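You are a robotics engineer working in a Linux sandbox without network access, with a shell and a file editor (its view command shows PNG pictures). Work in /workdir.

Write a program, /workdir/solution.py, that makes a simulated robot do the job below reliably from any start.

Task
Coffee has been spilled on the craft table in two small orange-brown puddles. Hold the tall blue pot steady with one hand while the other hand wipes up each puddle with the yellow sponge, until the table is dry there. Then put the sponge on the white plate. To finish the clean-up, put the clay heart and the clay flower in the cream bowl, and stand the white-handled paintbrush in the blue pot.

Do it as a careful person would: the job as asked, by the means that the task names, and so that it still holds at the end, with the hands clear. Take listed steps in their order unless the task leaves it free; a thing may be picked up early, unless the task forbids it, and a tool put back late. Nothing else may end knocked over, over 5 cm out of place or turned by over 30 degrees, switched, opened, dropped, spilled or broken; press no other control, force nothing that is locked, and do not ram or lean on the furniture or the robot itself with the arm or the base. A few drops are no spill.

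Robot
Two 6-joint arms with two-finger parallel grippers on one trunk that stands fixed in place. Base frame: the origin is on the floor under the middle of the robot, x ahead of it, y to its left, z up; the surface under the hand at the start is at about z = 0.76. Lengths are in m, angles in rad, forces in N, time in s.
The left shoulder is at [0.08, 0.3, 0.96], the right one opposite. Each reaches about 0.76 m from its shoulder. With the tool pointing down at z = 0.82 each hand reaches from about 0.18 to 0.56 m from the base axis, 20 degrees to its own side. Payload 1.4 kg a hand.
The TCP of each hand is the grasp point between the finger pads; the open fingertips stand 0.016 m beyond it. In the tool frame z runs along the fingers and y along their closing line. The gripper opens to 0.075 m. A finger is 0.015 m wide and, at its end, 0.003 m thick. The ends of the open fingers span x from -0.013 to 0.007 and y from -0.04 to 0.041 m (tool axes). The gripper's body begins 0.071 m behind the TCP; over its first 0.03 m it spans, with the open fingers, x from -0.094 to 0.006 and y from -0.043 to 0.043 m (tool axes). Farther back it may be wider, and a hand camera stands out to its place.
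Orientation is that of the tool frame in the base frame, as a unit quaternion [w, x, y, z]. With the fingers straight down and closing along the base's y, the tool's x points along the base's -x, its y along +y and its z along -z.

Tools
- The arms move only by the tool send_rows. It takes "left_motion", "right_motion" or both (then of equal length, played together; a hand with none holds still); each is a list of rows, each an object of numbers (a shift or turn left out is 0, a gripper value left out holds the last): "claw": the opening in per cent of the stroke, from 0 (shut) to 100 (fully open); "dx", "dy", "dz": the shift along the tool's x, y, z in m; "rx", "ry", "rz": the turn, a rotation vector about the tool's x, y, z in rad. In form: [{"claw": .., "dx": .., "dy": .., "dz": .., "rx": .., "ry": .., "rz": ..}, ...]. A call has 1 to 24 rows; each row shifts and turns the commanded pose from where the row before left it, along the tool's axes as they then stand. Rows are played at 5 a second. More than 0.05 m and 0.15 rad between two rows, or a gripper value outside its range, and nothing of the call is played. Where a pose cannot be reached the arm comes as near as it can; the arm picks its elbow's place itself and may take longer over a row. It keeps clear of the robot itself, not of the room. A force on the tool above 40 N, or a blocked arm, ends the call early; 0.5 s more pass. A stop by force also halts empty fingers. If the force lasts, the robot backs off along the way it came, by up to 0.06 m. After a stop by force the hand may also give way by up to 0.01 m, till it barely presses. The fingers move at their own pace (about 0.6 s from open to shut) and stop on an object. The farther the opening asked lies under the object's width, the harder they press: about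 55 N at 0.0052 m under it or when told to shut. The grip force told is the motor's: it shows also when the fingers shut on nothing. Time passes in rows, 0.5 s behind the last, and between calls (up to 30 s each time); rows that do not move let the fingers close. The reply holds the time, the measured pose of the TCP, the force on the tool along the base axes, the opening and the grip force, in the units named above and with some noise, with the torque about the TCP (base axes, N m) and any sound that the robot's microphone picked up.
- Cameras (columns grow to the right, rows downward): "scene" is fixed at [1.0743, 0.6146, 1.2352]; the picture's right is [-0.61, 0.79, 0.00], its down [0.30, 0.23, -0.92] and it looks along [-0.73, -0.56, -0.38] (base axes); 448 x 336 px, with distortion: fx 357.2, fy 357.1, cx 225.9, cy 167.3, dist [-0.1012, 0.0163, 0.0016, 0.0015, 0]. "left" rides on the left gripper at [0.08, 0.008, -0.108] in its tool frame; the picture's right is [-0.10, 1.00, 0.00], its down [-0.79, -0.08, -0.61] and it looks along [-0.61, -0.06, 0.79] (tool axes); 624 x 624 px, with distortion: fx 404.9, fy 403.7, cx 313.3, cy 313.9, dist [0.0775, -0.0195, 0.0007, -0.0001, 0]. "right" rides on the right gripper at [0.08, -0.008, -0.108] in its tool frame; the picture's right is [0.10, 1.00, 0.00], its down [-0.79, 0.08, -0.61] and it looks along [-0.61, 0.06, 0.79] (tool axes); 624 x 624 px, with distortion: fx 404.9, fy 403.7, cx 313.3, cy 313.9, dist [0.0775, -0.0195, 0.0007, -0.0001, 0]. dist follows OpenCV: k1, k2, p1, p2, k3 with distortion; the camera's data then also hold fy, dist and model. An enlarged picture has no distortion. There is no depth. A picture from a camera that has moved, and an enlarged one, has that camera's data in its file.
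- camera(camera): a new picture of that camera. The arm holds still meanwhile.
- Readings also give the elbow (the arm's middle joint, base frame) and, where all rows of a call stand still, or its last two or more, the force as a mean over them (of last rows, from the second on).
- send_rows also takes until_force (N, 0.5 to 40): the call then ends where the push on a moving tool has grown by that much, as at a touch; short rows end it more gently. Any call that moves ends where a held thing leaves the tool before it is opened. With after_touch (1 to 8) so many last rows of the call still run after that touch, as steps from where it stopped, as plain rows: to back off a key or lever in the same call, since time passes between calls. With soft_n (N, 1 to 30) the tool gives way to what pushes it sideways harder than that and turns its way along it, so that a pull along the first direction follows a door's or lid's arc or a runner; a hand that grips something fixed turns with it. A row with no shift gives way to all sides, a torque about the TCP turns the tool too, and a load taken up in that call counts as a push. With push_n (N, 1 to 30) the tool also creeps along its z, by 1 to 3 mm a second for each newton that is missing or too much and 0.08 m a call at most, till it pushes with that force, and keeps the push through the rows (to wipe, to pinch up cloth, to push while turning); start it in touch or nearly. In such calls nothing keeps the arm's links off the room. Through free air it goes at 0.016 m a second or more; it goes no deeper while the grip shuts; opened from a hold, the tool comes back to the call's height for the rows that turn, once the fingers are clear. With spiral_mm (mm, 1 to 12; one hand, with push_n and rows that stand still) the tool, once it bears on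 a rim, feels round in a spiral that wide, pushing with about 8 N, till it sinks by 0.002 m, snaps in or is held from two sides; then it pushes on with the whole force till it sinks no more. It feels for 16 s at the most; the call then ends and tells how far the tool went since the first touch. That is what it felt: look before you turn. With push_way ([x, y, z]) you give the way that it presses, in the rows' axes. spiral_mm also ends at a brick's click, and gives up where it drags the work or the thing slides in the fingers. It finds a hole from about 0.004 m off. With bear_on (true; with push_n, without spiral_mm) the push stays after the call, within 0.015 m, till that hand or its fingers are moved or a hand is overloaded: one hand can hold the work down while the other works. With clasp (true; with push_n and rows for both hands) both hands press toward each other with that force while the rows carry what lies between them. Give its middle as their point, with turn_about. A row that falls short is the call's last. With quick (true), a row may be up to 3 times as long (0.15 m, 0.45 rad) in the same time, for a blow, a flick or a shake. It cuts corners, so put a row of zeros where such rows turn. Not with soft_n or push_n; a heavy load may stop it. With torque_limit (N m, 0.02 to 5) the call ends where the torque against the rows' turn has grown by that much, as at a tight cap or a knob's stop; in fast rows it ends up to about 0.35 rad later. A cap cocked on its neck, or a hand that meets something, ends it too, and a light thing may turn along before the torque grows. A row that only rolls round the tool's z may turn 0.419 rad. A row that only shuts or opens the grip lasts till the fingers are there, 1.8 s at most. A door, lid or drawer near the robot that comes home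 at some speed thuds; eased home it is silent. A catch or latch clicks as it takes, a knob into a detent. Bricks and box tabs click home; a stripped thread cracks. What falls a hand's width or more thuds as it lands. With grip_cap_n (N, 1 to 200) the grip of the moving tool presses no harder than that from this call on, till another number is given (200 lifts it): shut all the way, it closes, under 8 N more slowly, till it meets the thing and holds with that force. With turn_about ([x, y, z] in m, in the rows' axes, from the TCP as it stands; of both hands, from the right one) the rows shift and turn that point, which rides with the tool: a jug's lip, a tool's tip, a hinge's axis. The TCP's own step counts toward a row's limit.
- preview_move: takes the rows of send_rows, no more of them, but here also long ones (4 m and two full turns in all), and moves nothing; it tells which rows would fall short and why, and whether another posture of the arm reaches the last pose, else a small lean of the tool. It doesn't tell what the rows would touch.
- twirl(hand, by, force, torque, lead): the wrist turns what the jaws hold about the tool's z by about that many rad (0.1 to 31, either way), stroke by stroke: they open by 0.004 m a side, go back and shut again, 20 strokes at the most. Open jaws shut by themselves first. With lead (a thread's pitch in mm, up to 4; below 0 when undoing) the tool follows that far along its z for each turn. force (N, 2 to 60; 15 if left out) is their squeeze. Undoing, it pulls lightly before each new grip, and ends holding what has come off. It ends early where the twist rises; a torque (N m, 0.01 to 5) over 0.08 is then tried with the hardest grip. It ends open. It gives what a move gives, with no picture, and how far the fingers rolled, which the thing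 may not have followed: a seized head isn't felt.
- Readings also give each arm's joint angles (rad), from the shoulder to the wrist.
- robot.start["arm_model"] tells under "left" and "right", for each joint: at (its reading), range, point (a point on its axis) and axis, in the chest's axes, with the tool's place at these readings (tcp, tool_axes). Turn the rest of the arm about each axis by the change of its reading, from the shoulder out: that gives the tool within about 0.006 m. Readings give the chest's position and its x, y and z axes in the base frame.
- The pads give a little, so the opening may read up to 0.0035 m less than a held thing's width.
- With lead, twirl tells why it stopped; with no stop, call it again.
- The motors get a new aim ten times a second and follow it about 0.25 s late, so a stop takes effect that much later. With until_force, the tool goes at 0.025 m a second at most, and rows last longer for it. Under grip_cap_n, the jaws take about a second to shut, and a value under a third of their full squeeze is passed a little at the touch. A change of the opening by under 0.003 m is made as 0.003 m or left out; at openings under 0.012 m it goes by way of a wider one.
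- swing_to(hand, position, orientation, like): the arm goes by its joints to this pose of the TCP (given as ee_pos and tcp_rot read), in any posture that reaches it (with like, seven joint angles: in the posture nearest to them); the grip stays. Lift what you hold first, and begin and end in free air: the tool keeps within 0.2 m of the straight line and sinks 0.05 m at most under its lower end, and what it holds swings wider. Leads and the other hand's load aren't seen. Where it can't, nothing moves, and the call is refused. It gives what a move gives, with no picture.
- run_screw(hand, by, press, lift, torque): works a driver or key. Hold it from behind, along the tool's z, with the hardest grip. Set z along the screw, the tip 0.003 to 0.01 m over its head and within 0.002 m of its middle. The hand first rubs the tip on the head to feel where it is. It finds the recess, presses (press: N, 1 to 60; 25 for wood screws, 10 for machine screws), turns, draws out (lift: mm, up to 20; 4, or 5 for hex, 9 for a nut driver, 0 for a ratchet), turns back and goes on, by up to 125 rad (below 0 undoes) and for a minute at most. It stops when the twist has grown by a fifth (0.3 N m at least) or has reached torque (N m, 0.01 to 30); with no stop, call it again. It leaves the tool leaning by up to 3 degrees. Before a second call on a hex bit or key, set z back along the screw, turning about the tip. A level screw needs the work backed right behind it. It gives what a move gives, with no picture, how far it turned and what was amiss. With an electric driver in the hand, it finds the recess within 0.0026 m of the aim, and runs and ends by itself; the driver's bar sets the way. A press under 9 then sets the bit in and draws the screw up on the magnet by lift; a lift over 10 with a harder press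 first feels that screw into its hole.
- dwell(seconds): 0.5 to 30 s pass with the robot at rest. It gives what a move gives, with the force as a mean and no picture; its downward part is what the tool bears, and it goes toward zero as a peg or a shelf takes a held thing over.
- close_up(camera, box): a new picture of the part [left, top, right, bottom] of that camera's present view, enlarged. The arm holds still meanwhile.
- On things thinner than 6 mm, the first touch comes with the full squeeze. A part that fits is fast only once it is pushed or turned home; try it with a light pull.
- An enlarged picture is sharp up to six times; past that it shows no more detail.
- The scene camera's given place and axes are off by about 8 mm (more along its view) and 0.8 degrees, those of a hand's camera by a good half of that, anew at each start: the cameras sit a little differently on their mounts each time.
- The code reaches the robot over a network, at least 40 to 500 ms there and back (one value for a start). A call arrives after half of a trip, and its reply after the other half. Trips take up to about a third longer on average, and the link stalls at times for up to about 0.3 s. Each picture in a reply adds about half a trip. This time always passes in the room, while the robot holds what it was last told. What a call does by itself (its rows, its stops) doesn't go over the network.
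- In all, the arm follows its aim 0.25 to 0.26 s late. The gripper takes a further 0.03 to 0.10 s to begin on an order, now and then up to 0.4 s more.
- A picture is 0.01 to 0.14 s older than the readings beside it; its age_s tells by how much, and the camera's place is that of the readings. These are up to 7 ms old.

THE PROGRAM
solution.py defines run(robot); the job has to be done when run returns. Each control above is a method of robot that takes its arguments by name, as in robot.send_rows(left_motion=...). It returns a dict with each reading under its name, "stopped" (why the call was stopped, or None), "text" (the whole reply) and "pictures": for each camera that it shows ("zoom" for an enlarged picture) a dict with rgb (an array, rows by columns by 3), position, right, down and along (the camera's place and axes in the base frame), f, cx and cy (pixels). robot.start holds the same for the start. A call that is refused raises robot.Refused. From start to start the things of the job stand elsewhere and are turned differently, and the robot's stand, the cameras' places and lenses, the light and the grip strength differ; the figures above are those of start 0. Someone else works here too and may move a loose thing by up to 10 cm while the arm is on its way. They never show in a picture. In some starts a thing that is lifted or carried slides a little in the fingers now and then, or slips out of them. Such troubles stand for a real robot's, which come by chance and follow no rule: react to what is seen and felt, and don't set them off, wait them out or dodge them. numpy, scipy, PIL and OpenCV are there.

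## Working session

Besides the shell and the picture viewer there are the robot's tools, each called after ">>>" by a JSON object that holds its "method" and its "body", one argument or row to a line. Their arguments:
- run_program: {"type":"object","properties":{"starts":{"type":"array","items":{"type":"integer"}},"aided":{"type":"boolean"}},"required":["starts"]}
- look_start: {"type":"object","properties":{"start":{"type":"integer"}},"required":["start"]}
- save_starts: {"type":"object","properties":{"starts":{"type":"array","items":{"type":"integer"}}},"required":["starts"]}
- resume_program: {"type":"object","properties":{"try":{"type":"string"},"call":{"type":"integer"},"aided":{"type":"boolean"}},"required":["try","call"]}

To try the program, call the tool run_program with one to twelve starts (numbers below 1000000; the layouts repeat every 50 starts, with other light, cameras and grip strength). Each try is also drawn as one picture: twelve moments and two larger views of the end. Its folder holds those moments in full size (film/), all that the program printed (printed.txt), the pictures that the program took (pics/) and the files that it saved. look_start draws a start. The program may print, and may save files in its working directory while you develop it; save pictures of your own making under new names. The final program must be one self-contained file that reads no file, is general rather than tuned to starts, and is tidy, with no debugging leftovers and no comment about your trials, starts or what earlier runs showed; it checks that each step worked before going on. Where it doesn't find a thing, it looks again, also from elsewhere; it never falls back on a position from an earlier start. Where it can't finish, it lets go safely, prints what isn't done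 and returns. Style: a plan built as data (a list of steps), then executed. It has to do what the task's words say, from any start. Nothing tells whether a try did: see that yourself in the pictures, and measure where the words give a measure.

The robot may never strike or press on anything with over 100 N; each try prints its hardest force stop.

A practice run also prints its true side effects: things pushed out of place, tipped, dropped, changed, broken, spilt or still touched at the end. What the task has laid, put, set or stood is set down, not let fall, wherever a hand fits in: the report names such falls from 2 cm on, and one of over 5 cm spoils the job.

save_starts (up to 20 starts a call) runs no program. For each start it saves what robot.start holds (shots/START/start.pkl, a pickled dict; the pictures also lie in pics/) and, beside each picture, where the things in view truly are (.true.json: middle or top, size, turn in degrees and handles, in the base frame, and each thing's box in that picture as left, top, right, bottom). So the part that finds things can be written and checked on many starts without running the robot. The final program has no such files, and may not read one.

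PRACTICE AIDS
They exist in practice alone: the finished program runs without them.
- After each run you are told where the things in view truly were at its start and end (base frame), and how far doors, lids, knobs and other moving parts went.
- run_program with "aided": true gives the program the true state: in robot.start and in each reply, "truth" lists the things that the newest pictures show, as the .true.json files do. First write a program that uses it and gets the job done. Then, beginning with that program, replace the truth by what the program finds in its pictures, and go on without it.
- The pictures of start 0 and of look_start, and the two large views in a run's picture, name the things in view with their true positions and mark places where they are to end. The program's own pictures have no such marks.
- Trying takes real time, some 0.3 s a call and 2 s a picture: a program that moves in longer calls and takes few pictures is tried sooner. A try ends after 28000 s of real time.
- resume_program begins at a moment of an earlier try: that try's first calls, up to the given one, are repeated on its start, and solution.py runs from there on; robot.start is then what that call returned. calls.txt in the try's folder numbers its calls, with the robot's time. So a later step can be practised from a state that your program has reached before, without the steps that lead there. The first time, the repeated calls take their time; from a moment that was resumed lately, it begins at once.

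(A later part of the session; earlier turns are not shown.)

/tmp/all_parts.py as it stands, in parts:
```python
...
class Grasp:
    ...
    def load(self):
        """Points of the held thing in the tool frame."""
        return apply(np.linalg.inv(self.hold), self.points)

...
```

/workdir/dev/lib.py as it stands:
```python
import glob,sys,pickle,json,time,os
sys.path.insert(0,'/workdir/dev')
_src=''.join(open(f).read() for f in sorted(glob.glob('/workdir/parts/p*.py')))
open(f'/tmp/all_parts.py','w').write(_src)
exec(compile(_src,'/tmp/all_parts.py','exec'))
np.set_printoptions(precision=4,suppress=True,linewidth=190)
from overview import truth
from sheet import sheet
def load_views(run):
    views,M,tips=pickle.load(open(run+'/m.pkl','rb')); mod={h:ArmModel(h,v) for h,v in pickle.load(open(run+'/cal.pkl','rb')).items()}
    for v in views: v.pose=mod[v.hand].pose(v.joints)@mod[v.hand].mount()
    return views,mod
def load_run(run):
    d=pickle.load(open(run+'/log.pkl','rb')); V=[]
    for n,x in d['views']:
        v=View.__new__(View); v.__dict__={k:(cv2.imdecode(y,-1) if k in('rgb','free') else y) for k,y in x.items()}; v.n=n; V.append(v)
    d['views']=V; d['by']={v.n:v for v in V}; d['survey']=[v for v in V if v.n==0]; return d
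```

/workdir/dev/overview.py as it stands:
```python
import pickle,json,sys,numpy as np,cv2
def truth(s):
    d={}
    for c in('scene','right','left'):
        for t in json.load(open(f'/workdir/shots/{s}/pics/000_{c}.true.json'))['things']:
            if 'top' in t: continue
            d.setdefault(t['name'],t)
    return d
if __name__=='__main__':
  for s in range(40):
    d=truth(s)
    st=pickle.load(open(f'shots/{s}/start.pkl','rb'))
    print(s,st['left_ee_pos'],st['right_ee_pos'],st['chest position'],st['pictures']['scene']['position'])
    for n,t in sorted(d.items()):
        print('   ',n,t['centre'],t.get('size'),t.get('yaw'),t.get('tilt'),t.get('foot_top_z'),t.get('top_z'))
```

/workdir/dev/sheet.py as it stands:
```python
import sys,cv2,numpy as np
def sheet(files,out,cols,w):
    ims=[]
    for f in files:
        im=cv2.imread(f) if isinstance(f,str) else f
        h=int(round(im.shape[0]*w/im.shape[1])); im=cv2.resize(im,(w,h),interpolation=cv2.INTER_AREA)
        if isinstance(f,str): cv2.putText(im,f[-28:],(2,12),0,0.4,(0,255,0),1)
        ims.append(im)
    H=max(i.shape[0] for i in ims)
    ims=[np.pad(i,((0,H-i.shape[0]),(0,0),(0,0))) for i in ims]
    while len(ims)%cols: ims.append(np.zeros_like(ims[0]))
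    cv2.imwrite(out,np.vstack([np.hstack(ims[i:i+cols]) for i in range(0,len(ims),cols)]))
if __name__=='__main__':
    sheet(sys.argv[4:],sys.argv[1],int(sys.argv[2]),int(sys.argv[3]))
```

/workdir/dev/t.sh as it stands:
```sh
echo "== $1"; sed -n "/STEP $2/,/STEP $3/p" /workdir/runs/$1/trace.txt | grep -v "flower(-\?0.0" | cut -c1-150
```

```bash
cd /workdir && cat runs/032_start213/printed.txt | tail -20; sh dev/t.sh 032_start213 stand take; ls runs/032_start213 runs/032_start213/pics | tail -30; cat dev/show.py
```

```text
All done.
cpu 57 MB 391
== 032_start213
[181] STEP stand the paintbrush in the pot
[182] grasp brush right w7 tilt30 c0.3 [ 0.055 -0.   ]
[185]    see brush(0.538,-0.218,-180) s0.63 v1.00
[189]    see brush(0.539,-0.222,179) s0.41 v1.00
[189]    see brush(0.370,-0.207,-9) s1.38 v0.24
[194]    held w6.0 F50.0
[195]    inhand brush [ 5. -0.  2.] tilt 1 0 w 0.006 at [ 0.503 -0.22   0.842]
[196]    inhand brush [0. 6. 1.] tilt 57 55 w 0.006 at [ 0.519 -0.19   0.936]
[197]    inhand brush [-7.  2. -2.] tilt 87 84 w 0.006 at [ 0.544 -0.135  0.969]
[199]    rod 0.2 4 0.18
[202]    rod 0.94 -5 0.93
[204]    rod 1.0 -4 1.0
[204]    see pot(0.542,-0.142,0) s0.00 v0.00
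[204]    see pot(0.474,-0.003,0) s0.12 v0.83
[206]    see pot(0.542,-0.142,0) s0.00 v0.00
[206]    see pot(0.541,-0.004,0) s0.12 v0.75
[208]    see pot(0.542,-0.142,0) s0.00 v0.00
[208]    see pot(0.474,-0.003,0) s0.12 v0.83
[209]      slide miss [ 0.2 -0.2  2.2]
[210]      slide miss [ 0.7 -0.4  4.7]
[212]      slide miss [-0.1 -0.4 -2.1]
[213]      slide miss [-0.2 -0.6 -1.4]
[215]    TRUTH moved brush [ 0.548 -0.143  0.852] [ 0.531 -0.195  0.797] -109.0 23
[218]    brush score 0.6
[218] STEP take the hands clear
182_right.json
182_right.png
189_right.json
189_right.png
192_right.json
192_right.png
202_right.json
202_right.png
204_right.json
204_right.png
206_right.json
206_right.png
214_right.json
214_right.png
219_right.json
219_right.png
223_right.json
223_right.png
234_left.json
234_left.png
237_left.json
237_left.png
240_left.json
240_left.png
242_left.json
242_left.png
244_left.json
244_left.png
254_right.json
254_right.png
# show.py RUN W n n n ... (call numbers; none = all looks) -> /tmp/a.png
from lib import *
def tile(ims,W,out='/tmp/a.png'):
    ims=[cv2.resize(i,(W,W),interpolation=cv2.INTER_AREA) for i in ims]; c=min(len(ims),1900//W); ims+=[ims[0]*0]*(-len(ims)%c)
    cv2.imwrite(out,np.vstack([np.hstack(ims[k:k+c]) for k in range(0,len(ims),c)]))
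def marked(v,t=''):
    im=v.rgb[...,::-1].copy(); cv2.drawContours(im,cv2.findContours(v.free,cv2.RETR_LIST,1)[0],-1,(255,0,255),1); cv2.putText(im,f'{t}{v.n}',(5,35),0,1.2,(0,255,0),3); return im
if __name__=='__main__':
    d=load_run('runs/'+sys.argv[1]); N=list(map(int,sys.argv[3:]))
    tile([marked(v) for v in d['views'] if (v.n in N if N else v.n)],int(sys.argv[2]))
```

```bash
cd /workdir && python dev/show.py 032_start213 600 199 202 204 206 208 218; grep -n "TRUTH" runs/032_start213/trace.txt; ls runs/032_start213/ runs/032_start213/film
```

```text
88:[154]    TRUTH moved pot [ 0.546 -0.134  0.808] [ 0.637 -0.12   0.808] 74.0 0
124:[215]    TRUTH moved brush [ 0.548 -0.143  0.852] [ 0.531 -0.195  0.797] -109.0 23
runs/032_start213/:
calls.txt
film
film.png
log.pkl
pics
printed.txt
solution.py
trace.txt

runs/032_start213/film:
00_0s.png
01_19s.png
02_44s.png
03_91s.png
04_119s.png
05_149s.png
06_192s.png
07_227s.png
08_290s.png
09_344s.png
10_435s.png
11_493s.png
```

View /tmp/a.png

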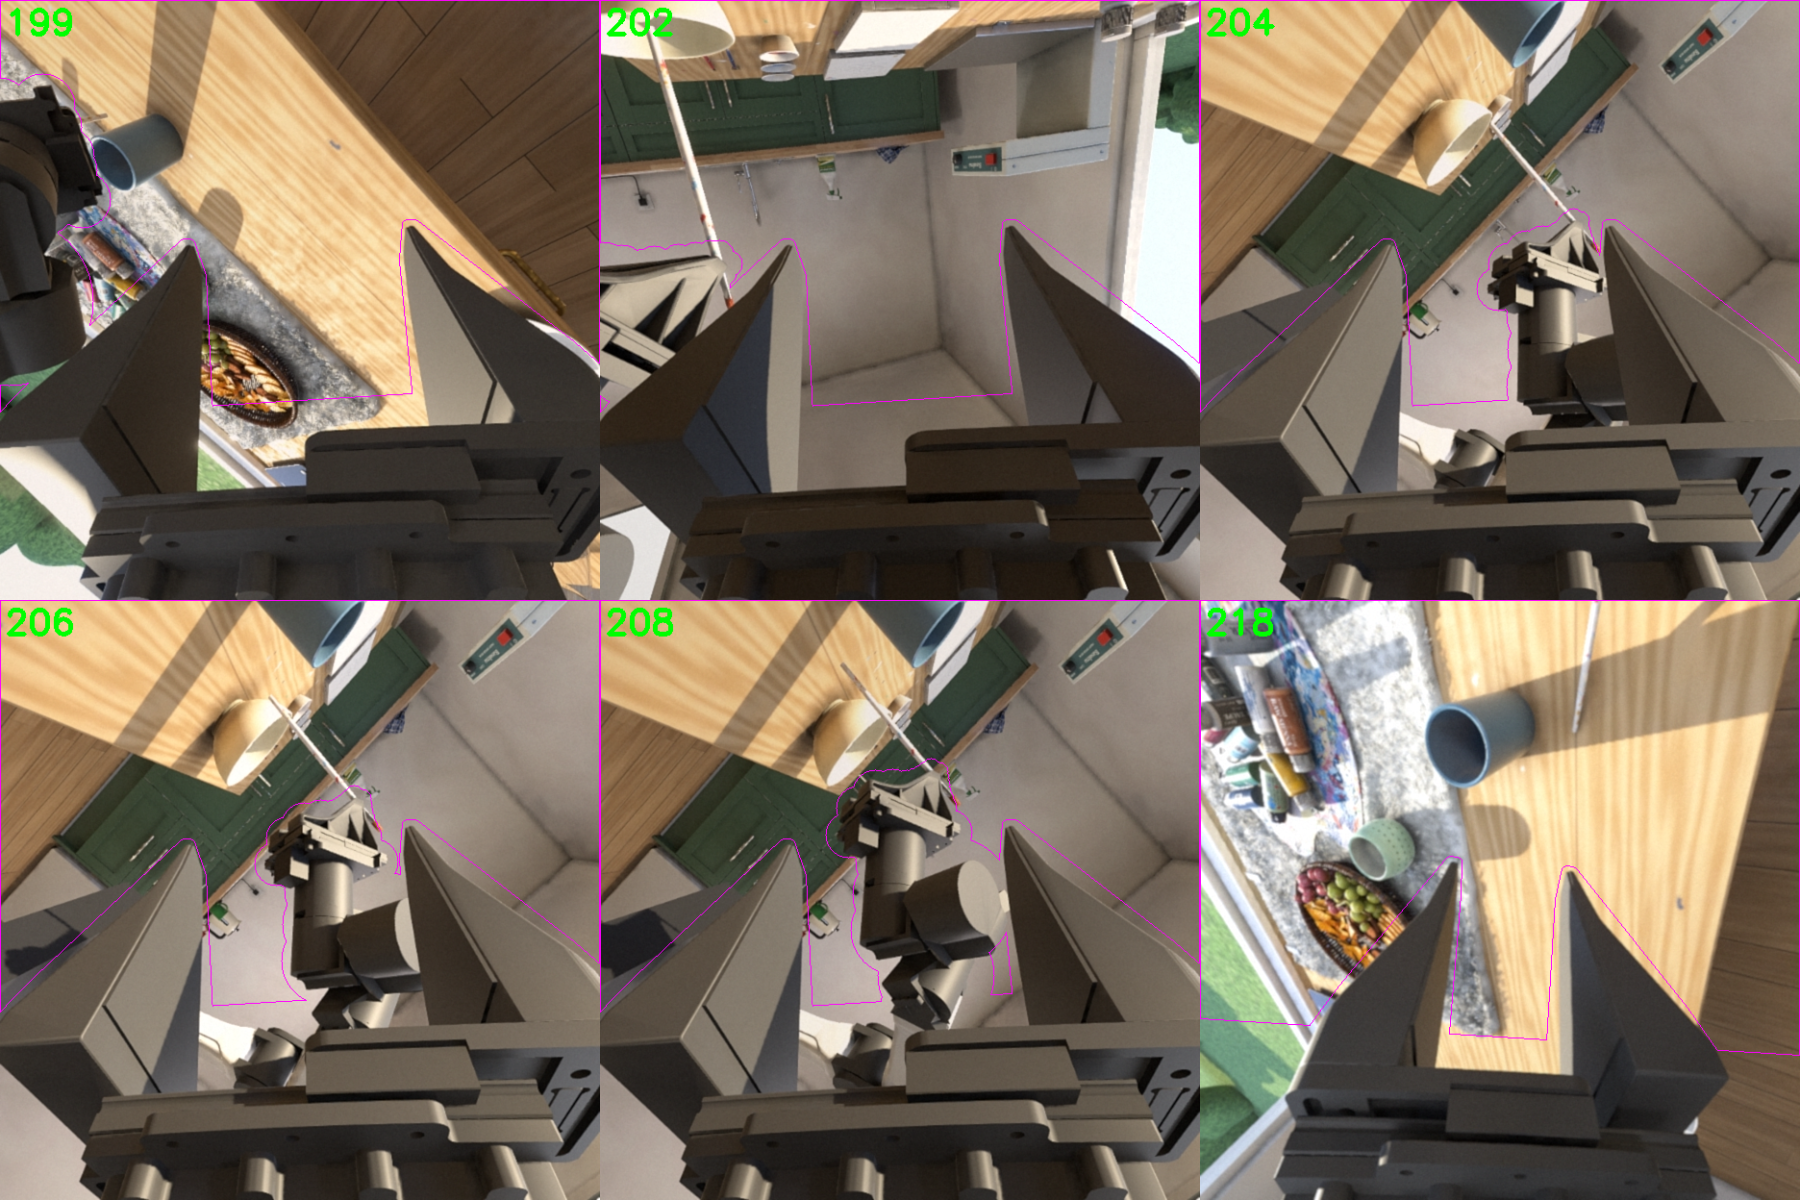

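```bash
cd /workdir && sed -n 1,100p runs/032_start213/trace.txt | cut -c1-130
```

```text
[0] STEP look over the table
[28] cal miss 1.39 views 14 14 ['left', 'right']
[28]    see pot(0.546,-0.135,0) s1.05 v1.00
[28]    see bowl(0.517,-0.348,0) s0.86 v1.00
[28]    see plate(0.475,0.433,0) s0.93 v1.00
[28]    see sponge(0.549,0.130,8) s0.86 v1.00
[28]    see flower(0.680,-0.021,-74) s0.62 v1.00
[28]    see heart(0.691,-0.225,179) s0.89 v1.00
[28]    see brush(0.536,-0.219,-180) s0.94 v1.00
[28] STEP find the puddles
[28] puddles [(956, [0.539, 0.022]), (700, [0.649, 0.094])] [0.4   0.716]
[28] STEP take the sponge
[30] grasp sponge left w60 tilt45 c0.6 [-0.016  0.   ]
[32]    see sponge(0.553,0.134,7) s0.77 v1.00
[35]    see sponge(0.555,0.137,8) s0.58 v0.54
[35]    see sponge(0.529,0.119,102) s0.50 v0.84
[38]    held w52.6 F5.7
[39]    inhand sponge [ 6. -4. -4.] tilt None 0 w 0.0523 at [0.513 0.126 0.851]
[39] STEP hold the pot steady
[40] grasp pot right w5 tilt20 c0.1 [ 0.004 -0.033]
[43]    see pot(0.548,-0.135,0) s1.08 v0.99
[46]    see pot(0.552,-0.131,0) s1.12 v0.77
[51]    held w6.7 F38.2
[51] STEP wipe the puddles dry
[62]    inhand sponge [-0. -3. -4.] tilt None 50 w 0.0523 at [0.521 0.006 0.938]
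[64]    wet 0
[67]    inhand sponge [ 3. -6. -5.] tilt None 3 w 0.0523 at [0.608 0.066 0.817]
[74]    inhand sponge [ 0. -2. -5.] tilt None 56 w 0.0523 at [0.635 0.082 0.957]
[77]    wet 0
[77] STEP let go of the pot
[81] STEP put the sponge on the plate
[85]    inhand sponge [ 4. -6.  0.] tilt None 1 w 0.0523 at [0.469 0.425 0.811]
[86]    see plate(0.486,0.428,0) s0.42 v0.35
[86]    see plate(0.492,0.420,0) s0.51 v0.34
[88]    see plate(0.480,0.430,0) s0.48 v0.31
[88]    see plate(0.493,0.420,0) s0.51 v0.32
[90]    see plate(0.474,0.433,0) s0.64 v0.21
[90]    see plate(0.491,0.428,0) s0.55 v0.25
[91]      slide miss [1.2 0.1 1.1]
[92]      slide miss [2.8 1.  4.5]
[94]      slide miss [-1.5 -0.6 -2.1]
[95]      slide miss [-1.2 -0.5 -1.1]
[99]    see sponge(0.468,0.433,0) s0.83 v1.00
[99] STEP put the clay heart in the bowl
[100] grasp heart right w53 tilt40 c3.2 [ 0.011 -0.001]
[103]    see heart(0.693,-0.224,-180) s0.93 v1.00
[106]    see heart(0.697,-0.227,-180) s0.90 v1.00
[110]    held w53.3 F28.8
[111]    inhand heart [ 1. -2. -1.] tilt 1 1 w 0.053 at [ 0.654 -0.219  0.838]
[113]    see bowl(0.520,-0.349,0) s0.88 v0.74
[115]    see bowl(0.520,-0.349,0) s0.77 v0.69
[117]    see bowl(0.526,-0.352,0) s0.92 v0.53
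[118]      slide miss [0.8 1.3 1.6]
[119]      slide miss [0.5 1.3 4.3]
[121]      slide miss [-1.6  0.5 -1.8]
[122]      slide miss [-0.3  0.6 -1.7]
[126]    see heart(0.520,-0.349,134) s0.84 v1.00
[126] STEP put the clay flower in the bowl
[127] REARRANGE flower
[127] grasp flower right w48 tilt45 c2.6 [ 0.001 -0.04 ]
[131]    see flower(0.683,-0.020,-74) s0.56 v1.00
[134]    see flower(0.678,-0.021,-65) s0.37 v0.19
[134]    see flower(0.616,-0.075,-84) s0.39 v0.93
[137]    held w45.1 F50.1
[138]    inhand flower [ 4. -2. -1.] tilt 2 2 w 0.0451 at [ 0.64  -0.037  0.839]
[142]      slide miss [1.4 0.8 3.2]
[143]      slide miss [5.1 3.9 7.7]
[145]      slide miss [ 0.6 -0.5 -2.3]
[146]      slide miss [-1.  -0.6 -2.3]
[147]      slide miss [-2.9 -1.7 -2. ]
[151]    see flower(0.505,0.001,-63) s0.77 v1.00
[151]    see flower(-0.006,0.013,28) s0.57 v1.00
[151]    see flower(0.004,0.003,-146) s0.59 v1.00
[151]    see flower(0.005,-0.004,-72) s0.58 v1.00
[151]    see flower(-0.016,-0.009,69) s0.55 v1.00
[151]    see flower(0.002,-0.002,49) s0.58 v1.00
[151]    see flower(-0.007,-0.007,122) s0.63 v1.00
[151]    see flower(0.003,-0.002,85) s0.64 v1.00
[151]    see flower(0.009,-0.008,-115) s0.66 v1.00
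[151]    see flower(0.012,-0.005,-94) s0.68 v1.00
[151]    see flower(0.013,-0.002,-75) s0.69 v1.00
[151]    see flower(0.013,0.002,-57) s0.69 v1.00
[151]    see flower(0.012,0.006,-39) s0.68 v1.00
[151]    see flower(0.009,0.008,-21) s0.67 v1.00
[151]    see flower(0.005,0.010,-1) s0.65 v1.00
[151]    see flower(0.001,0.011,19) s0.60 v1.00
[153] grasp flower right w51 tilt30 c2.0 [-0.008  0.016]
[154]    TRUTH moved pot [ 0.546 -0.134  0.808] [ 0.637 -0.12   0.808] 74.0 0
[157]    see flower(0.510,0.002,-65) s0.73 v1.00
[160]    see flower(0.509,0.002,-66) s0.53 v1.00
[160]    see flower(0.507,0.007,-6) s0.57 v1.00
[165]    held w52.6 F50.0
[166]    inhand flower [10.  2. -2.] tilt 2 1 w 0.0526 at [ 0.473 -0.022  0.849]
[167]    inhand flower [14. -0. -6.] tilt 5 5 w 0.0526 at [ 0.505 -0.295  0.903]
[169]    see bowl(0.522,-0.349,0) s0.78 v0.32
[171]    see bowl(0.525,-0.350,0) s0.94 v0.39
[173]    see bowl(0.523,-0.350,0) s1.10 v0.19
[174]      slide miss [ 3.3 -0.6  3.3]
[175]      slide miss [ 4.8 -0.9  6.5]
[177]      slide miss [-0.3 -0.2 -1.4]
```

```bash
cd /workdir && cat parts/p3_find.py
```

```text
# -------------------------------------------------------------------------- things

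def draw_outline(discs=(), polygon=None):
    """Evenly spaced points round a union of discs (x, y, r) and a polygon, all given in mm."""
    canvas = np.zeros((1000, 1000), np.uint8)
    for x, y, r in discs:
        cv2.circle(canvas, (round(500 + 4 * x), round(500 + 4 * y)), round(4 * r), 1, -1)
    if polygon:
        cv2.fillPoly(canvas, [np.round(500 + 4 * np.array(polygon)).astype(np.int32)], 1)
    contour = cv2.findContours(canvas, cv2.RETR_EXTERNAL, cv2.CHAIN_APPROX_NONE)[0][0][:, 0]
    return (contour[::max(len(contour) // 100, 6)] - 500) / 4000


@dataclass(frozen=True, eq=False)
class Shape:
    """What a thing looks like from above, and the room that it takes."""
    outline: np.ndarray     # its most telling level edge
    level: float            # height of that edge over the table
    colour: str             # colour map that is high inside the edge
    period: float           # turn after which it looks the same; 0 if it is round
    match: float            # least score of a true find
    solids: tuple           # upright cylinders (x, y, radius, height) that cover it

    @property
    def size(self):
        return norm(self.outline).max()

    @property
    def points(self):
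        return np.vstack([at_height(self.outline[::3], 0.0), at_height(self.outline[1::3], self.level)])


PETALS = ((-26.3, -10.7, 10.3), (-22.3, 17, 12.2), (3.1, 27, 12.6),
          (24.1, 1.2, 12.1), (15.6, -28.9, 9.4), (-12.8, -28.5, 11.1))
DOME = (-2, -5, 23)
BRUSH_HALF = 0.093          # the bristles are at the brush's +x end
SHAPES = {
    "pot": Shape(draw_outline([(0, 0, 34)]), 0.094, "blue", 0, 0.68, ((0, 0, 0.036, 0.095),)),
    "bowl": Shape(draw_outline([(0, 0, 74)]), 0.067, "cream", 0, 0.64, ((0, 0, 0.075, 0.068),)),
    "plate": Shape(draw_outline([(0, 0, 99.5)]), 0.019, "white", 0, 0.65, ((0, 0, 0.1, 0.02),)),
    "sponge": Shape(draw_outline(polygon=[(-44.5, -30), (44.5, -30), (44.5, 30), (-44.5, 30)]),
                    0.031, "green", np.pi, 0.62,
                    tuple((x, y, 0.018, 0.032) for x in (-0.03, 0, 0.03) for y in (-0.014, 0.014))),
    "flower": Shape(draw_outline(PETALS + (DOME,)), 0.013, "pale", 2 * np.pi, 0.55,
                    ((0, 0, 0.04, 0.014), (-0.002, -0.005, 0.022, 0.035))),
    "heart": Shape(draw_outline([(-14.3, 11.2, 14.2), (14.3, 11.2, 14.2)],
                                [(0, -26), (24, 0.8), (0, 11), (-24, 0.8)]),
                   0.01, "pale", 2 * np.pi, 0.7, ((0, 0.003, 0.03, 0.012),)),
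    "brush": Shape(draw_outline(polygon=[(-93, -2), (93, -3.5), (93, 3.5), (-93, 2)]),
                   0.004, "pale", 2 * np.pi, 0.7,
                   tuple((x, 0, 0.006, 0.007) for x in np.linspace(-0.09, 0.09, 15))),
}
STANDING_BRUSH = (0, 0, 0.068, 0.175)       # the room over the pot that it may lean into


@dataclass(eq=False)
class Thing:
    name: str
    xy: np.ndarray
    yaw: float
    base: float = 0.0       # height of its underside over the table
    score: float = 1.0
    in_view: float = 1.0    # share of it that the pictures showed
    contents: tuple = ()    # solids of what has been put in it
    upturned: object = None     # if it lies upside down: the pose of its mirror image, in its own frame

    @property
    def fit(self):
        """The score of the part in view, as a share of what a true find has at least."""
        return self.score / max(self.in_view, 0.15) / SHAPES[self.name].match

    def is_sure(self, least_in_view=0.7, least_fit=1.0):
        return self.in_view > least_in_view and self.fit > least_fit

    def lies_like(self, other):
        period = SHAPES[self.name].period
        return norm(self.xy - other.xy) < 0.014 and (not period or abs(wrap(self.yaw - other.yaw, period)) < 15 * DEG)

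    @property
    def rim(self):
        return apply(self.pose, at_height(SHAPES[self.name].outline[::5], SHAPES[self.name].level))

    @property
    def pose(self):
        return shift(*self.xy, TABLE + self.base) @ turn("z", self.yaw)

    @property
    def solids(self):
        solids = np.array(SHAPES[self.name].solids + self.contents, float)
        solids[:, :2] = apply(self.pose, at_height(solids[:, :2], 0.0))[:, :2]
        return solids + (0, 0, 0, self.base)

    def hull(self):
        circles = [(x, y, radius, z) for x, y, radius, height in self.solids for z in (0, height)]
        if self.name == "bowl":         # things may lie under its overhang
            circles = [(*self.xy, radius + 0.005, z) for radius, z in HOLLOWS["bowl"]]
        return np.vstack([ring((x, y), radius, TABLE + z) for x, y, radius, z in circles])


# ------------------------------------------------------------------ finding things

WORK_AREA = ((0.22, -0.7), (0.8, 0.68))


def ramp(value, low, high):
    return np.clip((value - low) / (high - low), 0, 1)


def colour_maps(rgb, seen):
    """How much each pixel has each colour, from 0 to 1, judged against the wood in the picture."""
    red, green, blue = np.moveaxis(np.log(rgb + 6), -1, 0)
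    warm, cool = red - green, blue - green
    wood = seen & (warm > -0.02) & (warm < 0.4) & (cool < -0.17) & (cool > -0.8) & (green > 4.6)
    plain = wood & (cool < -0.22)
    wood_warm, wood_cool = np.median([warm[plain], cool[plain]], 1) if plain.sum() > 200 else (0.2, -0.36)
    light = ramp(green, 4.2, 4.6) * ramp(warm, -0.12, -0.04)
    return {"blue": ramp(blue - red, 0.05, 0.3) * ramp(green, 5.2, 4.8),
            "green": ramp(wood_warm - warm, 0.26, 0.4) * ramp(-cool, 0.03, 0.15),
            "white": ramp(cool / wood_cool, 0.5, 0.3) * ramp(green, 4.7, 5.1),
            "pale": ramp(cool / wood_cool, 0.85, 0.55) * light,
            "cream": ramp(cool / wood_cool, 1.15, 0.85) * light,
            "red": ramp(warm - wood_warm, 0.1, 0.3),
            "wood": wood * ramp(cool / wood_cool, 0.45, 0.65)}


def edge_field(rgb):
    """Strength and direction of edges as complex numbers, with the angle doubled."""
    light = np.log(rgb + 20)
    slope = cv2.Sobel(light, -1, 0, 1, scale=1 / 8) + 1j * cv2.Sobel(light, -1, 1, 0, scale=1 / 8)
    tensor = (slope**2).mean(-1)
    return tensor / (abs(tensor) + 0.025**2)


def top_views(views, grid, z, hiders=()):
    """For each view: the plane z from above, where it is seen, and how much the view counts there."""
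    points = at_height(grid.xy, z)
    for view in views:
        open_to_view = np.ones_like(view.free)
        for thing in hiders:
            pixels = np.clip(view.project(thing.hull()), -5000, 5000).astype(np.int32)
            cv2.fillConvexPoly(open_to_view, cv2.convexHull(pixels), 0)
        footprint = view.footprint(points)
        smooth = blur(view.rgb, np.clip(0.4 * grid.step / footprint.min(), 0.5, 4))
        flat, seen = view.from_above(np.dstack([smooth, open_to_view]), grid, z)
        seen = grow(seen & (flat[..., 3] > 0.5), -1)
        if seen.any():
            yield np.ascontiguousarray(flat[..., :3]), seen, seen / (footprint**2 + 0.0007**2)


def evidence(name, views, grid, others, base):
    """Layers over the grid, averaged over the views: two of edges, the thing's colour, red, and 'seen'."""
    shape = SHAPES[name]
    hiders = [thing for thing in others if SHAPES[thing.name].level > shape.level + 0.015]
    total = np.zeros(grid.shape + (5,), np.float32)
    for flat, seen, weight in top_views(views, grid, TABLE + base + shape.level, hiders):
        colours, edges = colour_maps(flat, seen), edge_field(blur(flat, 0.0007 / grid.step))
        colour = colours[shape.colour].astype(np.float32)
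        if name == "brush":                     # keep only what is thin
            kernel = cv2.getStructuringElement(cv2.MORPH_ELLIPSE, (round(0.018 / grid.step) | 1,) * 2)
            colour = cv2.morphologyEx(colour, cv2.MORPH_TOPHAT, kernel)
        total += np.dstack([edges.real, edges.imag, colour, colours["red"], seen]) * weight[..., None]
    return total / np.maximum(total[..., 4:], 1e-6)


def probes(name, yaw):
    """Points about a thing's middle, and the weight of each evidence layer at each of them."""
    def group(points, *weights):
        return points, np.stack(np.broadcast_arrays(*weights, points[:, 0])[:-1], -1) / len(points)

    def stretch(start, end, y=0.0):
        return np.linspace((start, y), (end, y), round((end - start) / 0.002))

    if name == "brush":
        groups = [group(stretch(-0.092, 0.05), 0, 0, 0.65, 0), group(stretch(0.079, 0.091), 0, 0, -0.1, 0.4),
                  group(stretch(-0.108, -0.095), 0, 0, -0.1, -0.1), group(stretch(0.06, 0.073), 0, 0, 0, -0.2),
                  *(group(stretch(-0.09, 0.09, y), 0, 0, -0.2, 0) for y in (-0.007, 0.007))]
    else:
        outline = SHAPES[name].outline
        along = np.roll(outline, -1, 0) - np.roll(outline, 1, 0)
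        across = 2 * (np.arctan2(along[:, 1], along[:, 0]) + yaw) + np.pi
        groups = [group(outline, 0.7 * np.cos(across), 0.7 * np.sin(across), 0, 0),
                  group(np.vstack([outline[::2] * k for k in (0.3, 0.6, 0.85)]), 0, 0, 0.45, 0),
                  group(outline[::2] * (1 + 0.016 / norm(outline[::2]))[:, None], 0, 0, -0.25, 0)]
    points, weights = (np.vstack(part) for part in zip(*groups))
    return points @ turn("z", yaw)[:2, :2].T, weights


def search(name, views, grid, others, base):
    """The best place and turn for a thing on a coarse grid, off the other things."""
    layers = evidence(name, views, grid, others, base)
    reach = norm(probes(name, 0.0)[0]).max()
    half = int(reach / grid.step) + 2
    vacant = np.ones(grid.shape, bool)
    for x, y, radius, _ in (solid for thing in others if thing.name != "bowl" for solid in thing.solids):
        vacant &= norm(grid.xy - (x, y)) > radius + 0.004
    best = Thing(name, grid.low, 0.0, base, -1.0)
    for yaw in np.arange(0, SHAPES[name].period or 1e-3, 2.5 * grid.step / reach):
        points, weights = probes(name, yaw)
        kernel = np.zeros((2 * half + 1, 2 * half + 1, 4), np.float32)
        np.add.at(kernel, tuple(np.round(points / grid.step + half).astype(int).T), weights)
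        score = vacant * sum(cv2.filter2D(layers[..., k], -1, kernel[..., k], borderType=cv2.BORDER_CONSTANT)
                             for k in np.flatnonzero(weights.any(0)))
        cell = np.unravel_index(score.argmax(), score.shape)
        if score[cell] > best.score:
            best = Thing(name, grid.xy[cell], yaw, base, score[cell])
    return best


def refine(thing, views, others):
    """The thing fitted finely, within some millimetres of where it was found."""
    shape, size = SHAPES[thing.name], SHAPES[thing.name].size
    grid = Grid(thing.xy - size - 0.04, thing.xy + size + 0.04, 0.001)
    layers = blur(evidence(thing.name, views, grid, others, thing.base), 0.8)
    moves = np.array(list(product(range(-3, 4), repeat=2)))
    for step in (0.0022, 0.001, 0.0004):
        options = []
        for yaw in thing.yaw + np.arange(-3, 4) * step / size if shape.period else [0.0]:
            points, weights = probes(thing.name, yaw)
            cells = ((thing.xy + step * moves[:, None] + points - grid.low) / grid.step).astype(np.float32)
            values = cv2.remap(layers, cells[..., 1], cells[..., 0], cv2.INTER_LINEAR)
            score = (values[..., :4] * weights).sum((1, 2))
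            k = score.argmax()
            options.append(replace(thing, xy=thing.xy + step * moves[k], yaw=yaw, score=score[k],
                                   in_view=values[k, :, 4].mean()))
        thing = max(options, key=lambda option: option.score)
    return thing


def find(name, views, others, area=WORK_AREA, base=0.0):
    return refine(search(name, views, Grid(*area, 0.002), others, base), views, others)


def either_way_up(flower, view):
    """The flower as it was found, or as it lies on its dome, tipped to some side, if that fits clearly better."""
    least_score = max(flower.score + 0.04, 0.62 * flower.in_view)
    for toward in np.arange(0, 360, 20) * DEG:
        frame = (shift(*flower.xy, TABLE + 0.031) @ turn("z", toward) @ turn("y", 27 * DEG)
                 @ MIRROR @ shift(z=-TABLE - SHAPES["flower"].level))
        image = find("flower", [view.within(frame)], [], ((-0.075, -0.075), (0.075, 0.075)))
        if image.score > max(flower.score, least_score):
            flower = replace(flower, score=image.score, upturned=np.linalg.inv(flower.pose) @ frame @ image.pose)
    return flower


def along_brush(view, layers, poses, stations, offsets):
    """A picture's layers for each offset beside the brush, each pose of it, and each station along it."""
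    axis = apply(poses, np.outer(stations, (1, 0, 0)) + (0, 0, SHAPES["brush"].level))
    aside = np.cross(poses[:, None, :3, 0], axis - view.pose[:3, 3])
    aside /= norm(aside)[..., None]
    return np.array([cv2.remap(layers, view.project(axis + offset * aside).astype(np.float32), None, cv2.INTER_LINEAR)
                     for offset in offsets])


def brush_scores(view, poses):
    """How well a view shows the brush at each of these poses in space: a light shaft with a red tip."""
    red, green, blue = np.moveaxis(np.log(blur(view.rgb, 0.8) + 6), -1, 0)
    layers = np.dstack([green + blue, red - green, view.free])

    def ridge(layer, start, end):
        stations = np.linspace(start, end, 3 + round((end - start) / 0.005))
        left, middle, right = along_brush(view, layers, poses, stations, (-0.007, 0, 0.007))
        return (ramp((middle - np.maximum(left, right))[..., layer], 0.03, 0.35) * (middle[..., 2] > 0.99)).mean(1)

    return (0.6 * ridge(0, -0.09, 0.05) + 0.4 * ridge(1, 0.079, 0.09)
            - 0.15 * ridge(1, 0.064, 0.073) - 0.15 * ridge(1, 0.096, 0.105))


def rod_scores(view, poses):
    """How well a view shows a rod like the brush within 0.01 m of each pose, before any background."""
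    red, green, blue = np.moveaxis(np.log(blur(view.rgb, 0.8) + 20), -1, 0)
    layers = np.dstack([0.6 * green, blue - red, red - green, view.free])
    strips = along_brush(view, layers, poses, np.linspace(-0.087, 0.087, 96), np.linspace(-0.017, 0.017, 35))
    strips = strips.reshape(35, len(poses), 12, 8, 4).mean(3)
    middle = (strips[5:-7] + strips[7:-5]) / 2
    to_left, to_right = (middle - strips[:-12])[..., :3], (middle - strips[12:])[..., :3]
    contrast = (to_left * to_right).sum(-1) / (np.maximum(norm(to_left), norm(to_right)) + 1e-6)
    seen = middle[..., 3] > 0.7
    return ((ramp(contrast, 0.03, 0.15) * seen).sum(-1) / np.maximum(seen.sum(-1), 7)).max(0)


def coffee_map(views, grid, things):
    """Where the table looks like coffee, where like wood, and where it is seen at all."""
    total = np.zeros(grid.shape + (3,), np.float32)
    for flat, seen, weight in top_views(views, grid, TABLE, things):
        colours = colour_maps(flat, seen)
        total += np.dstack([colours["red"], colours["wood"], seen]) * weight[..., None]
    return np.moveaxis(total / np.maximum(total[..., 2:], 1e-6) > 0.6, -1, 0)


def find_bare_table(views, things):
    """The x of the table's front edge, and of the mat that covers its far side."""
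    grid = Grid((0.22, -0.3), (0.85, 0.3), 0.002)
    _, wood, seen = coffee_map(views, grid, things)
    bare = np.flatnonzero(wood.sum(1) > 0.4 * seen.sum(1))
    run = max(np.split(bare, 1 + np.flatnonzero(np.diff(bare) > 3)), key=len)
    return grid.xy[run[[0, -1]], 0, 0] if len(run) > 100 else None


def find_puddles(views, things, bare):
    """The points of each coffee-coloured patch that has bare wood round it, largest first."""
    grid = Grid((bare[0] + 0.012, WORK_AREA[0][1]), (bare[1], WORK_AREA[1][1]), 0.002)
    coffee, wood, seen = coffee_map(views, grid, things)
    count, labels = cv2.connectedComponents(grow(grow(coffee, -2), 2).astype(np.uint8))
    puddles = []
    for patch in (labels == k for k in range(1, count)):
        round_it = grow(patch, 7) & ~grow(patch, 2) & seen
        if 0.0005 < patch.sum() * grid.step**2 < 0.012 and wood[round_it].sum() > 0.72 * round_it.sum():
            puddles.append(grid.xy[patch | grow(patch, 5) & ~seen])
    return sorted(puddles, key=len, reverse=True)


def stain_map(view, grid, things, dry):
    """How much warmer in colour each cell is than the dry wood beside it, and where that is seen."""
    for flat, seen, _ in top_views([view], grid, TABLE, things):
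        warm = np.log((flat[..., 0] + 6) / (flat[..., 1] + 6))
        wood = dry & (colour_maps(flat, seen)["wood"] > 0.5)
        if wood.sum() > 300:
            return (warm - np.percentile(warm[wood], 90)) * seen, seen
    return np.zeros(grid.shape), np.zeros(grid.shape, bool)
```

```bash
cd /workdir && cat parts/p2_view.py | sed -n 1,90p; cat dev/trace.py; cat dev/lib.py
```

```text
# ------------------------------------------------------------------------ pictures

def blur(image, sigma):
    return cv2.GaussianBlur(np.asarray(image, np.float32), (0, 0), sigma)


def grow(mask, pixels):
    """The mask widened by so many pixels, or narrowed if the number is negative."""
    kernel = cv2.getStructuringElement(cv2.MORPH_ELLIPSE, (2 * abs(pixels) + 1,) * 2)
    return (cv2.dilate if pixels > 0 else cv2.erode)(mask.astype(np.uint8), kernel) > 0


class Grid:
    """A patch of the table seen from above: rows run along x, columns along y."""

    def __init__(self, low, high, step):
        self.low, self.step = np.asarray(low, float), step
        self.xy = np.stack(np.meshgrid(*(np.arange(a, b, step) for a, b in zip(low, high)),
                                       indexing="ij"), -1)
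        self.shape = self.xy.shape[:2]


class View:
    """A picture, the true pose of its camera, and the pixels that the hand leaves free."""

    def __init__(self, picture, hand=None):
        self.rgb, self.hand = np.ascontiguousarray(picture["rgb"]), hand
        self.focal = np.array([picture["f"], picture.get("fy", picture["f"])])
        self.centre = np.array([picture["cx"], picture["cy"]])
        self.dist = np.array(picture.get("dist", np.zeros(5)), float)
        axes = Rotation.from_matrix([picture["right"], picture["down"], picture["along"]]).inv()
        self.pose = make_pose(picture["position"], axes)
        self.free = np.ones(self.rgb.shape[:2], np.uint8)
        if hand:
            self.joints = inverse(hand, self.pose @ np.linalg.inv(ArmModel(hand).mount()))

    def within(self, frame):
        view = copy(self)
        view.pose = np.linalg.inv(frame) @ self.pose
        return view

    def project(self, points):
        """Pixels of base-frame points; those far outside the lens's field go far off the picture."""
        x, y, z = np.moveaxis((points - self.pose[:3, 3]) @ self.pose[:3, :3], -1, 0)
        x, y = x / np.maximum(z, 1e-3), y / np.maximum(z, 1e-3)
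        k1, k2, p1, p2, _ = self.dist
        r = np.minimum(x * x + y * y, 1.5)
        gain = 1 + k1 * r + k2 * r * r + np.clip(2 * (p1 * y + p2 * x), -0.01, 0.01)
        return np.stack([x * gain + p2 * r, y * gain + p1 * r], -1) * self.focal + self.centre

    def rays(self, pixels):
        """Directions in the camera's own axes."""
        lens = np.array([[self.focal[0], 0, self.centre[0]], [0, self.focal[1], self.centre[1]], [0, 0, 1]])
        flat = cv2.undistortPoints(np.array(pixels, float).reshape(-1, 1, 2), lens, self.dist)
        return at_height(flat[:, 0], 1.0)

    def footprint(self, points):
        """Length of a level surface at these points that one pixel covers."""
        way = self.pose[:3, 3] - points
        return (way**2).sum(-1) / np.maximum(way[..., 2], 1e-4) / self.focal[0]

    def from_above(self, image, grid, z):
        """The image laid on the level plane z, and where that is really seen."""
        points = at_height(grid.xy, z)
        pixels = self.project(points).astype(np.float32)
        seen = cv2.remap(self.free, pixels, None, cv2.INTER_NEAREST) > 0
        steep = self.pose[2, 3] - z > 0.3 * norm(grid.xy - self.pose[:2, 3])
        flat = cv2.remap(image, pixels, None, cv2.INTER_LINEAR, borderMode=cv2.BORDER_REPLICATE)
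        return flat, seen & steep & (self.footprint(points) < 0.003)


def meet_level(poses, rays, z):
    """Where rays, given in the axes of their cameras' poses, meet the level plane z."""
    way = (poses[..., :3, :3] @ rays[..., None])[..., 0]
    return poses[..., :2, 3] + way[..., :2] * ((z - poses[..., 2, 3]) / way[..., 2])[..., None]


# --------------------------------------------------------------------- calibration

OPEN_TIPS = np.array([[0.0053, -0.0385, 0.016], [0.0053, 0.0385, 0.016]])


def gripper_mask(views):
    """Pixels that stay dark and grey in all these views of one hand at one opening."""
    images = np.array([blur(view.rgb, 1) for view in views])
    dark = ((images.max(-1) < 125) & (np.ptp(images, axis=-1) < 36)).all(0)
    _, labels = cv2.connectedComponents(grow(grow(dark, -1), 1).astype(np.uint8))
    low = labels[len(labels) * 2 // 3:]
    return np.isin(labels, 1 + np.flatnonzero(np.bincount(low.ravel())[1:] > 2000))



# ---- dev tracing
import pickle as _pickle, time as _time
_N=dict(pot='brush pot',bowl='cereal bowl',plate='side plate',sponge='sponge',flower='clay flower',heart='clay heart',brush='flat paintbrush')
_G={'views':[],'job':None,'r':None}
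def _p(*a): print(f"[{_G['r'].n}]",*a)
def _th(t): return f'{t.name}({t.xy[0]:.3f},{t.xy[1]:.3f},{wrap(t.yaw)/DEG:.0f}) s{t.score/max(t.in_view,.01):.2f} v{t.in_view:.2f}'
class _Rec:
    def __init__(s, r):
        s._r=r; s.start=r.start; s.Refused=r.Refused; s.log=[]; s.truth={}; s.n=0; _G['r']=s; s._t(r.start)
    def _t(s, rep):
        job=_G['job']
        for t in rep.get('truth') or []:
            if not(isinstance(t,dict) and 'centre' in t): continue
            n=next((k for k,v in _N.items() if v==t['name']),None)
            if not n: continue
            c=np.array(t['centre']); old=s.truth.get(n); s.truth[n]=c; arm=job and job.holder(n)
            if arm and n!='pot':
                if arm.hand+'_ee_pos' not in rep: continue
                import copy; arm=copy.copy(arm); arm.read(rep)
                e=apply(np.linalg.inv(arm.pose),c[None])[0]-apply(np.linalg.inv(arm.grasp.hold),np.array([[0,0,SHAPES[n].solids[-1][3]/2]]))[0]
                if norm(e-_G.get(('e',n),1))>.004:
                    _G['e',n]=e; _p('   inhand',n,(e*1e3).round(),'tilt',t.get('tilt'),round(np.degrees(np.arccos((arm.pose@np.linalg.inv(arm.grasp.hold))[2,2]))),'w',arm.opening,'at',c)
            elif old is not None and norm(c-old)>.006: _p('   TRUTH moved',n,old,c,t.get('yaw'),t.get('tilt'))
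    def __getattr__(s, name):
        def call(**kw):
            assert s.n<380,'too long'
            rep=getattr(s._r,name)(**kw); s.n+=1; s.log.append((name,kw,{k:v for k,v in rep.items() if k!='pictures'})); s._t(rep)
            return rep
        return call
def _wrap(name,post):
    f=globals()[name]
    def g(*a,**k):
        r=f(*a,**k); post(r,*a,**k); return r
    globals()[name]=g
def _see(r,*a,**k):
    o=_G.get('see')
    if not(o and o[0]==_G['r'].n and o[1].name==r.name and norm(o[1].xy-r.xy)<.003): _p('   see',_th(r))
    _G['see']=(_G['r'].n,r)
_wrap('refine',_see)
_wrap('fit_arms',lambda r,v,m,t:_p('cal miss',round(r[1]*1e3,2),'views',len({*m[0],*m[1]}),len(v),list(t)))
_wrap('calibrate',lambda r,*a:_G['views'].extend((0,v) for v in r))
_wrap('wet_points',lambda r,*a:_p('   wet',len(r)))
_wrap('find_puddles',lambda r,v,t,b:_p('puddles',[(len(p),p.mean(0).round(3).tolist()) for p in r],b) or _G.update(puddles=list(r)))
_ji=Job.__init__
def _j(s,r): _ji(s,r); _G['job']=s
Job.__init__=_j
_wrap('look',lambda v,*a:_G['views'].append((_G['r'].n,v)))
_wrap('brush_scores',lambda r,*a:_p('   brush score',r.max().round(2)))
_co=close_on
def close_on(job,arm,g,*a):
    _p('grasp',g.name,arm.hand,f'w{g.width*1e3:.0f} tilt{np.degrees(np.arcsin(-g.hold[2,0])):.0f} c{g.cost:.1f}',g.hold[:2,3]); _co(job,arm,g,*a); _p(f'   held w{arm.opening*1e3:.1f} F{arm.squeeze}')
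_cs=carry_out
def carry_out(job,step): _p('STEP',step.text); return _cs(job,step)
_run=run
def run(robot):
    import sys,io
    np.set_printoptions(precision=3,suppress=True,linewidth=190)
    r=_Rec(robot); real=sys.stdout; sys.stdout=buf=io.StringIO()
    try: _run(r)
    finally:
        sys.stdout=real; open('trace.txt','w').write(buf.getvalue())
        print('\n'.join(l for l in buf.getvalue().split('\n') if l and l[0]!='['))
        _pickle.dump(dict(log=r.log,views=[(n,{k:(cv2.imencode('.png',x)[1] if k in('rgb','free') else x) for k,x in v.__dict__.items()}) for n,v in _G['views']],puddles=_G.get('puddles'),cal={h:a.model.values for h,a in _G['job'].arms.items()}),open('log.pkl','wb')); import resource; print('cpu',round(_time.process_time()),'MB',resource.getrusage(0).ru_maxrss//1000)
_ra=rearrange
def rearrange(job,t,*a): _p('REARRANGE',t.name); _ra(job,t,*a)
_sl=Arm.slide
def _s(s,pose,*a,**k):
    _sl(s,pose,*a,**k)
    if s.grasp: _p('     slide miss',((s.pose-pose)[:3,3]*1e3).round(1))
Arm.slide=_s
_wrap('rod_scores',lambda r,*a:_p('   rod',r.max().round(2),r.argmax()-90,r[87:94].max().round(2)))
import glob,sys,pickle,json,time,os
sys.path.insert(0,'/workdir/dev')
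_src=''.join(open(f).read() for f in sorted(glob.glob('/workdir/parts/p*.py')))
open(f'/tmp/all_parts.py','w').write(_src)
exec(compile(_src,'/tmp/all_parts.py','exec'))
np.set_printoptions(precision=4,suppress=True,linewidth=190)
from overview import truth
from sheet import sheet
def load_views(run):
    views,M,tips=pickle.load(open(run+'/m.pkl','rb')); mod={h:ArmModel(h,v) for h,v in pickle.load(open(run+'/cal.pkl','rb')).items()}
    for v in views: v.pose=mod[v.hand].pose(v.joints)@mod[v.hand].mount()
    return views,mod
def load_run(run):
    d=pickle.load(open(run+'/log.pkl','rb')); V=[]
    for n,x in d['views']:
        v=View.__new__(View); v.__dict__={k:(cv2.imdecode(y,-1) if k in('rgb','free') else y) for k,y in x.items()}; v.n=n; V.append(v)
    d['views']=V; d['by']={v.n:v for v in V}; d['survey']=[v for v in V if v.n==0]; return d
```

```bash
cd /workdir && cat > /tmp/q.py <<'E'
import sys; sys.path.insert(0,'dev')
from lib import *
d=pickle.load(open('runs/032_start213/log.pkl','rb'))
for n,(name,kw,rep) in enumerate(d['log'],1):
    if 120<n<166:
        t=[(t['centre'],t.get('yaw')) for t in rep.get('truth') or [] if isinstance(t,dict) and t.get('name')=='brush pot']
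        print(n,name,[k for k in kw],rep.get('time'),rep.get('right_ee_pos'),rep.get('right_wrist_force'),rep.get('stopped'),t)
E
python /tmp/q.py | cut -c1-190; cat runs/032_start213/printed.txt; ls runs | tail -3; ls out | tail
```

```text
All done.
cpu 57 MB 391
032_start228
032_start230
032_start238
a.jpg
a.png
b.jpgTraceback (most recent call last):
  File "/tmp/q.py", line 6, in <module>
    t=[(t['centre'],t.get('yaw')) for t in rep.get('truth') or [] if isinstance(t,dict) and t.get('name')=='brush pot']
        ~^^^^^^^^^^
KeyError: 'centre'
```

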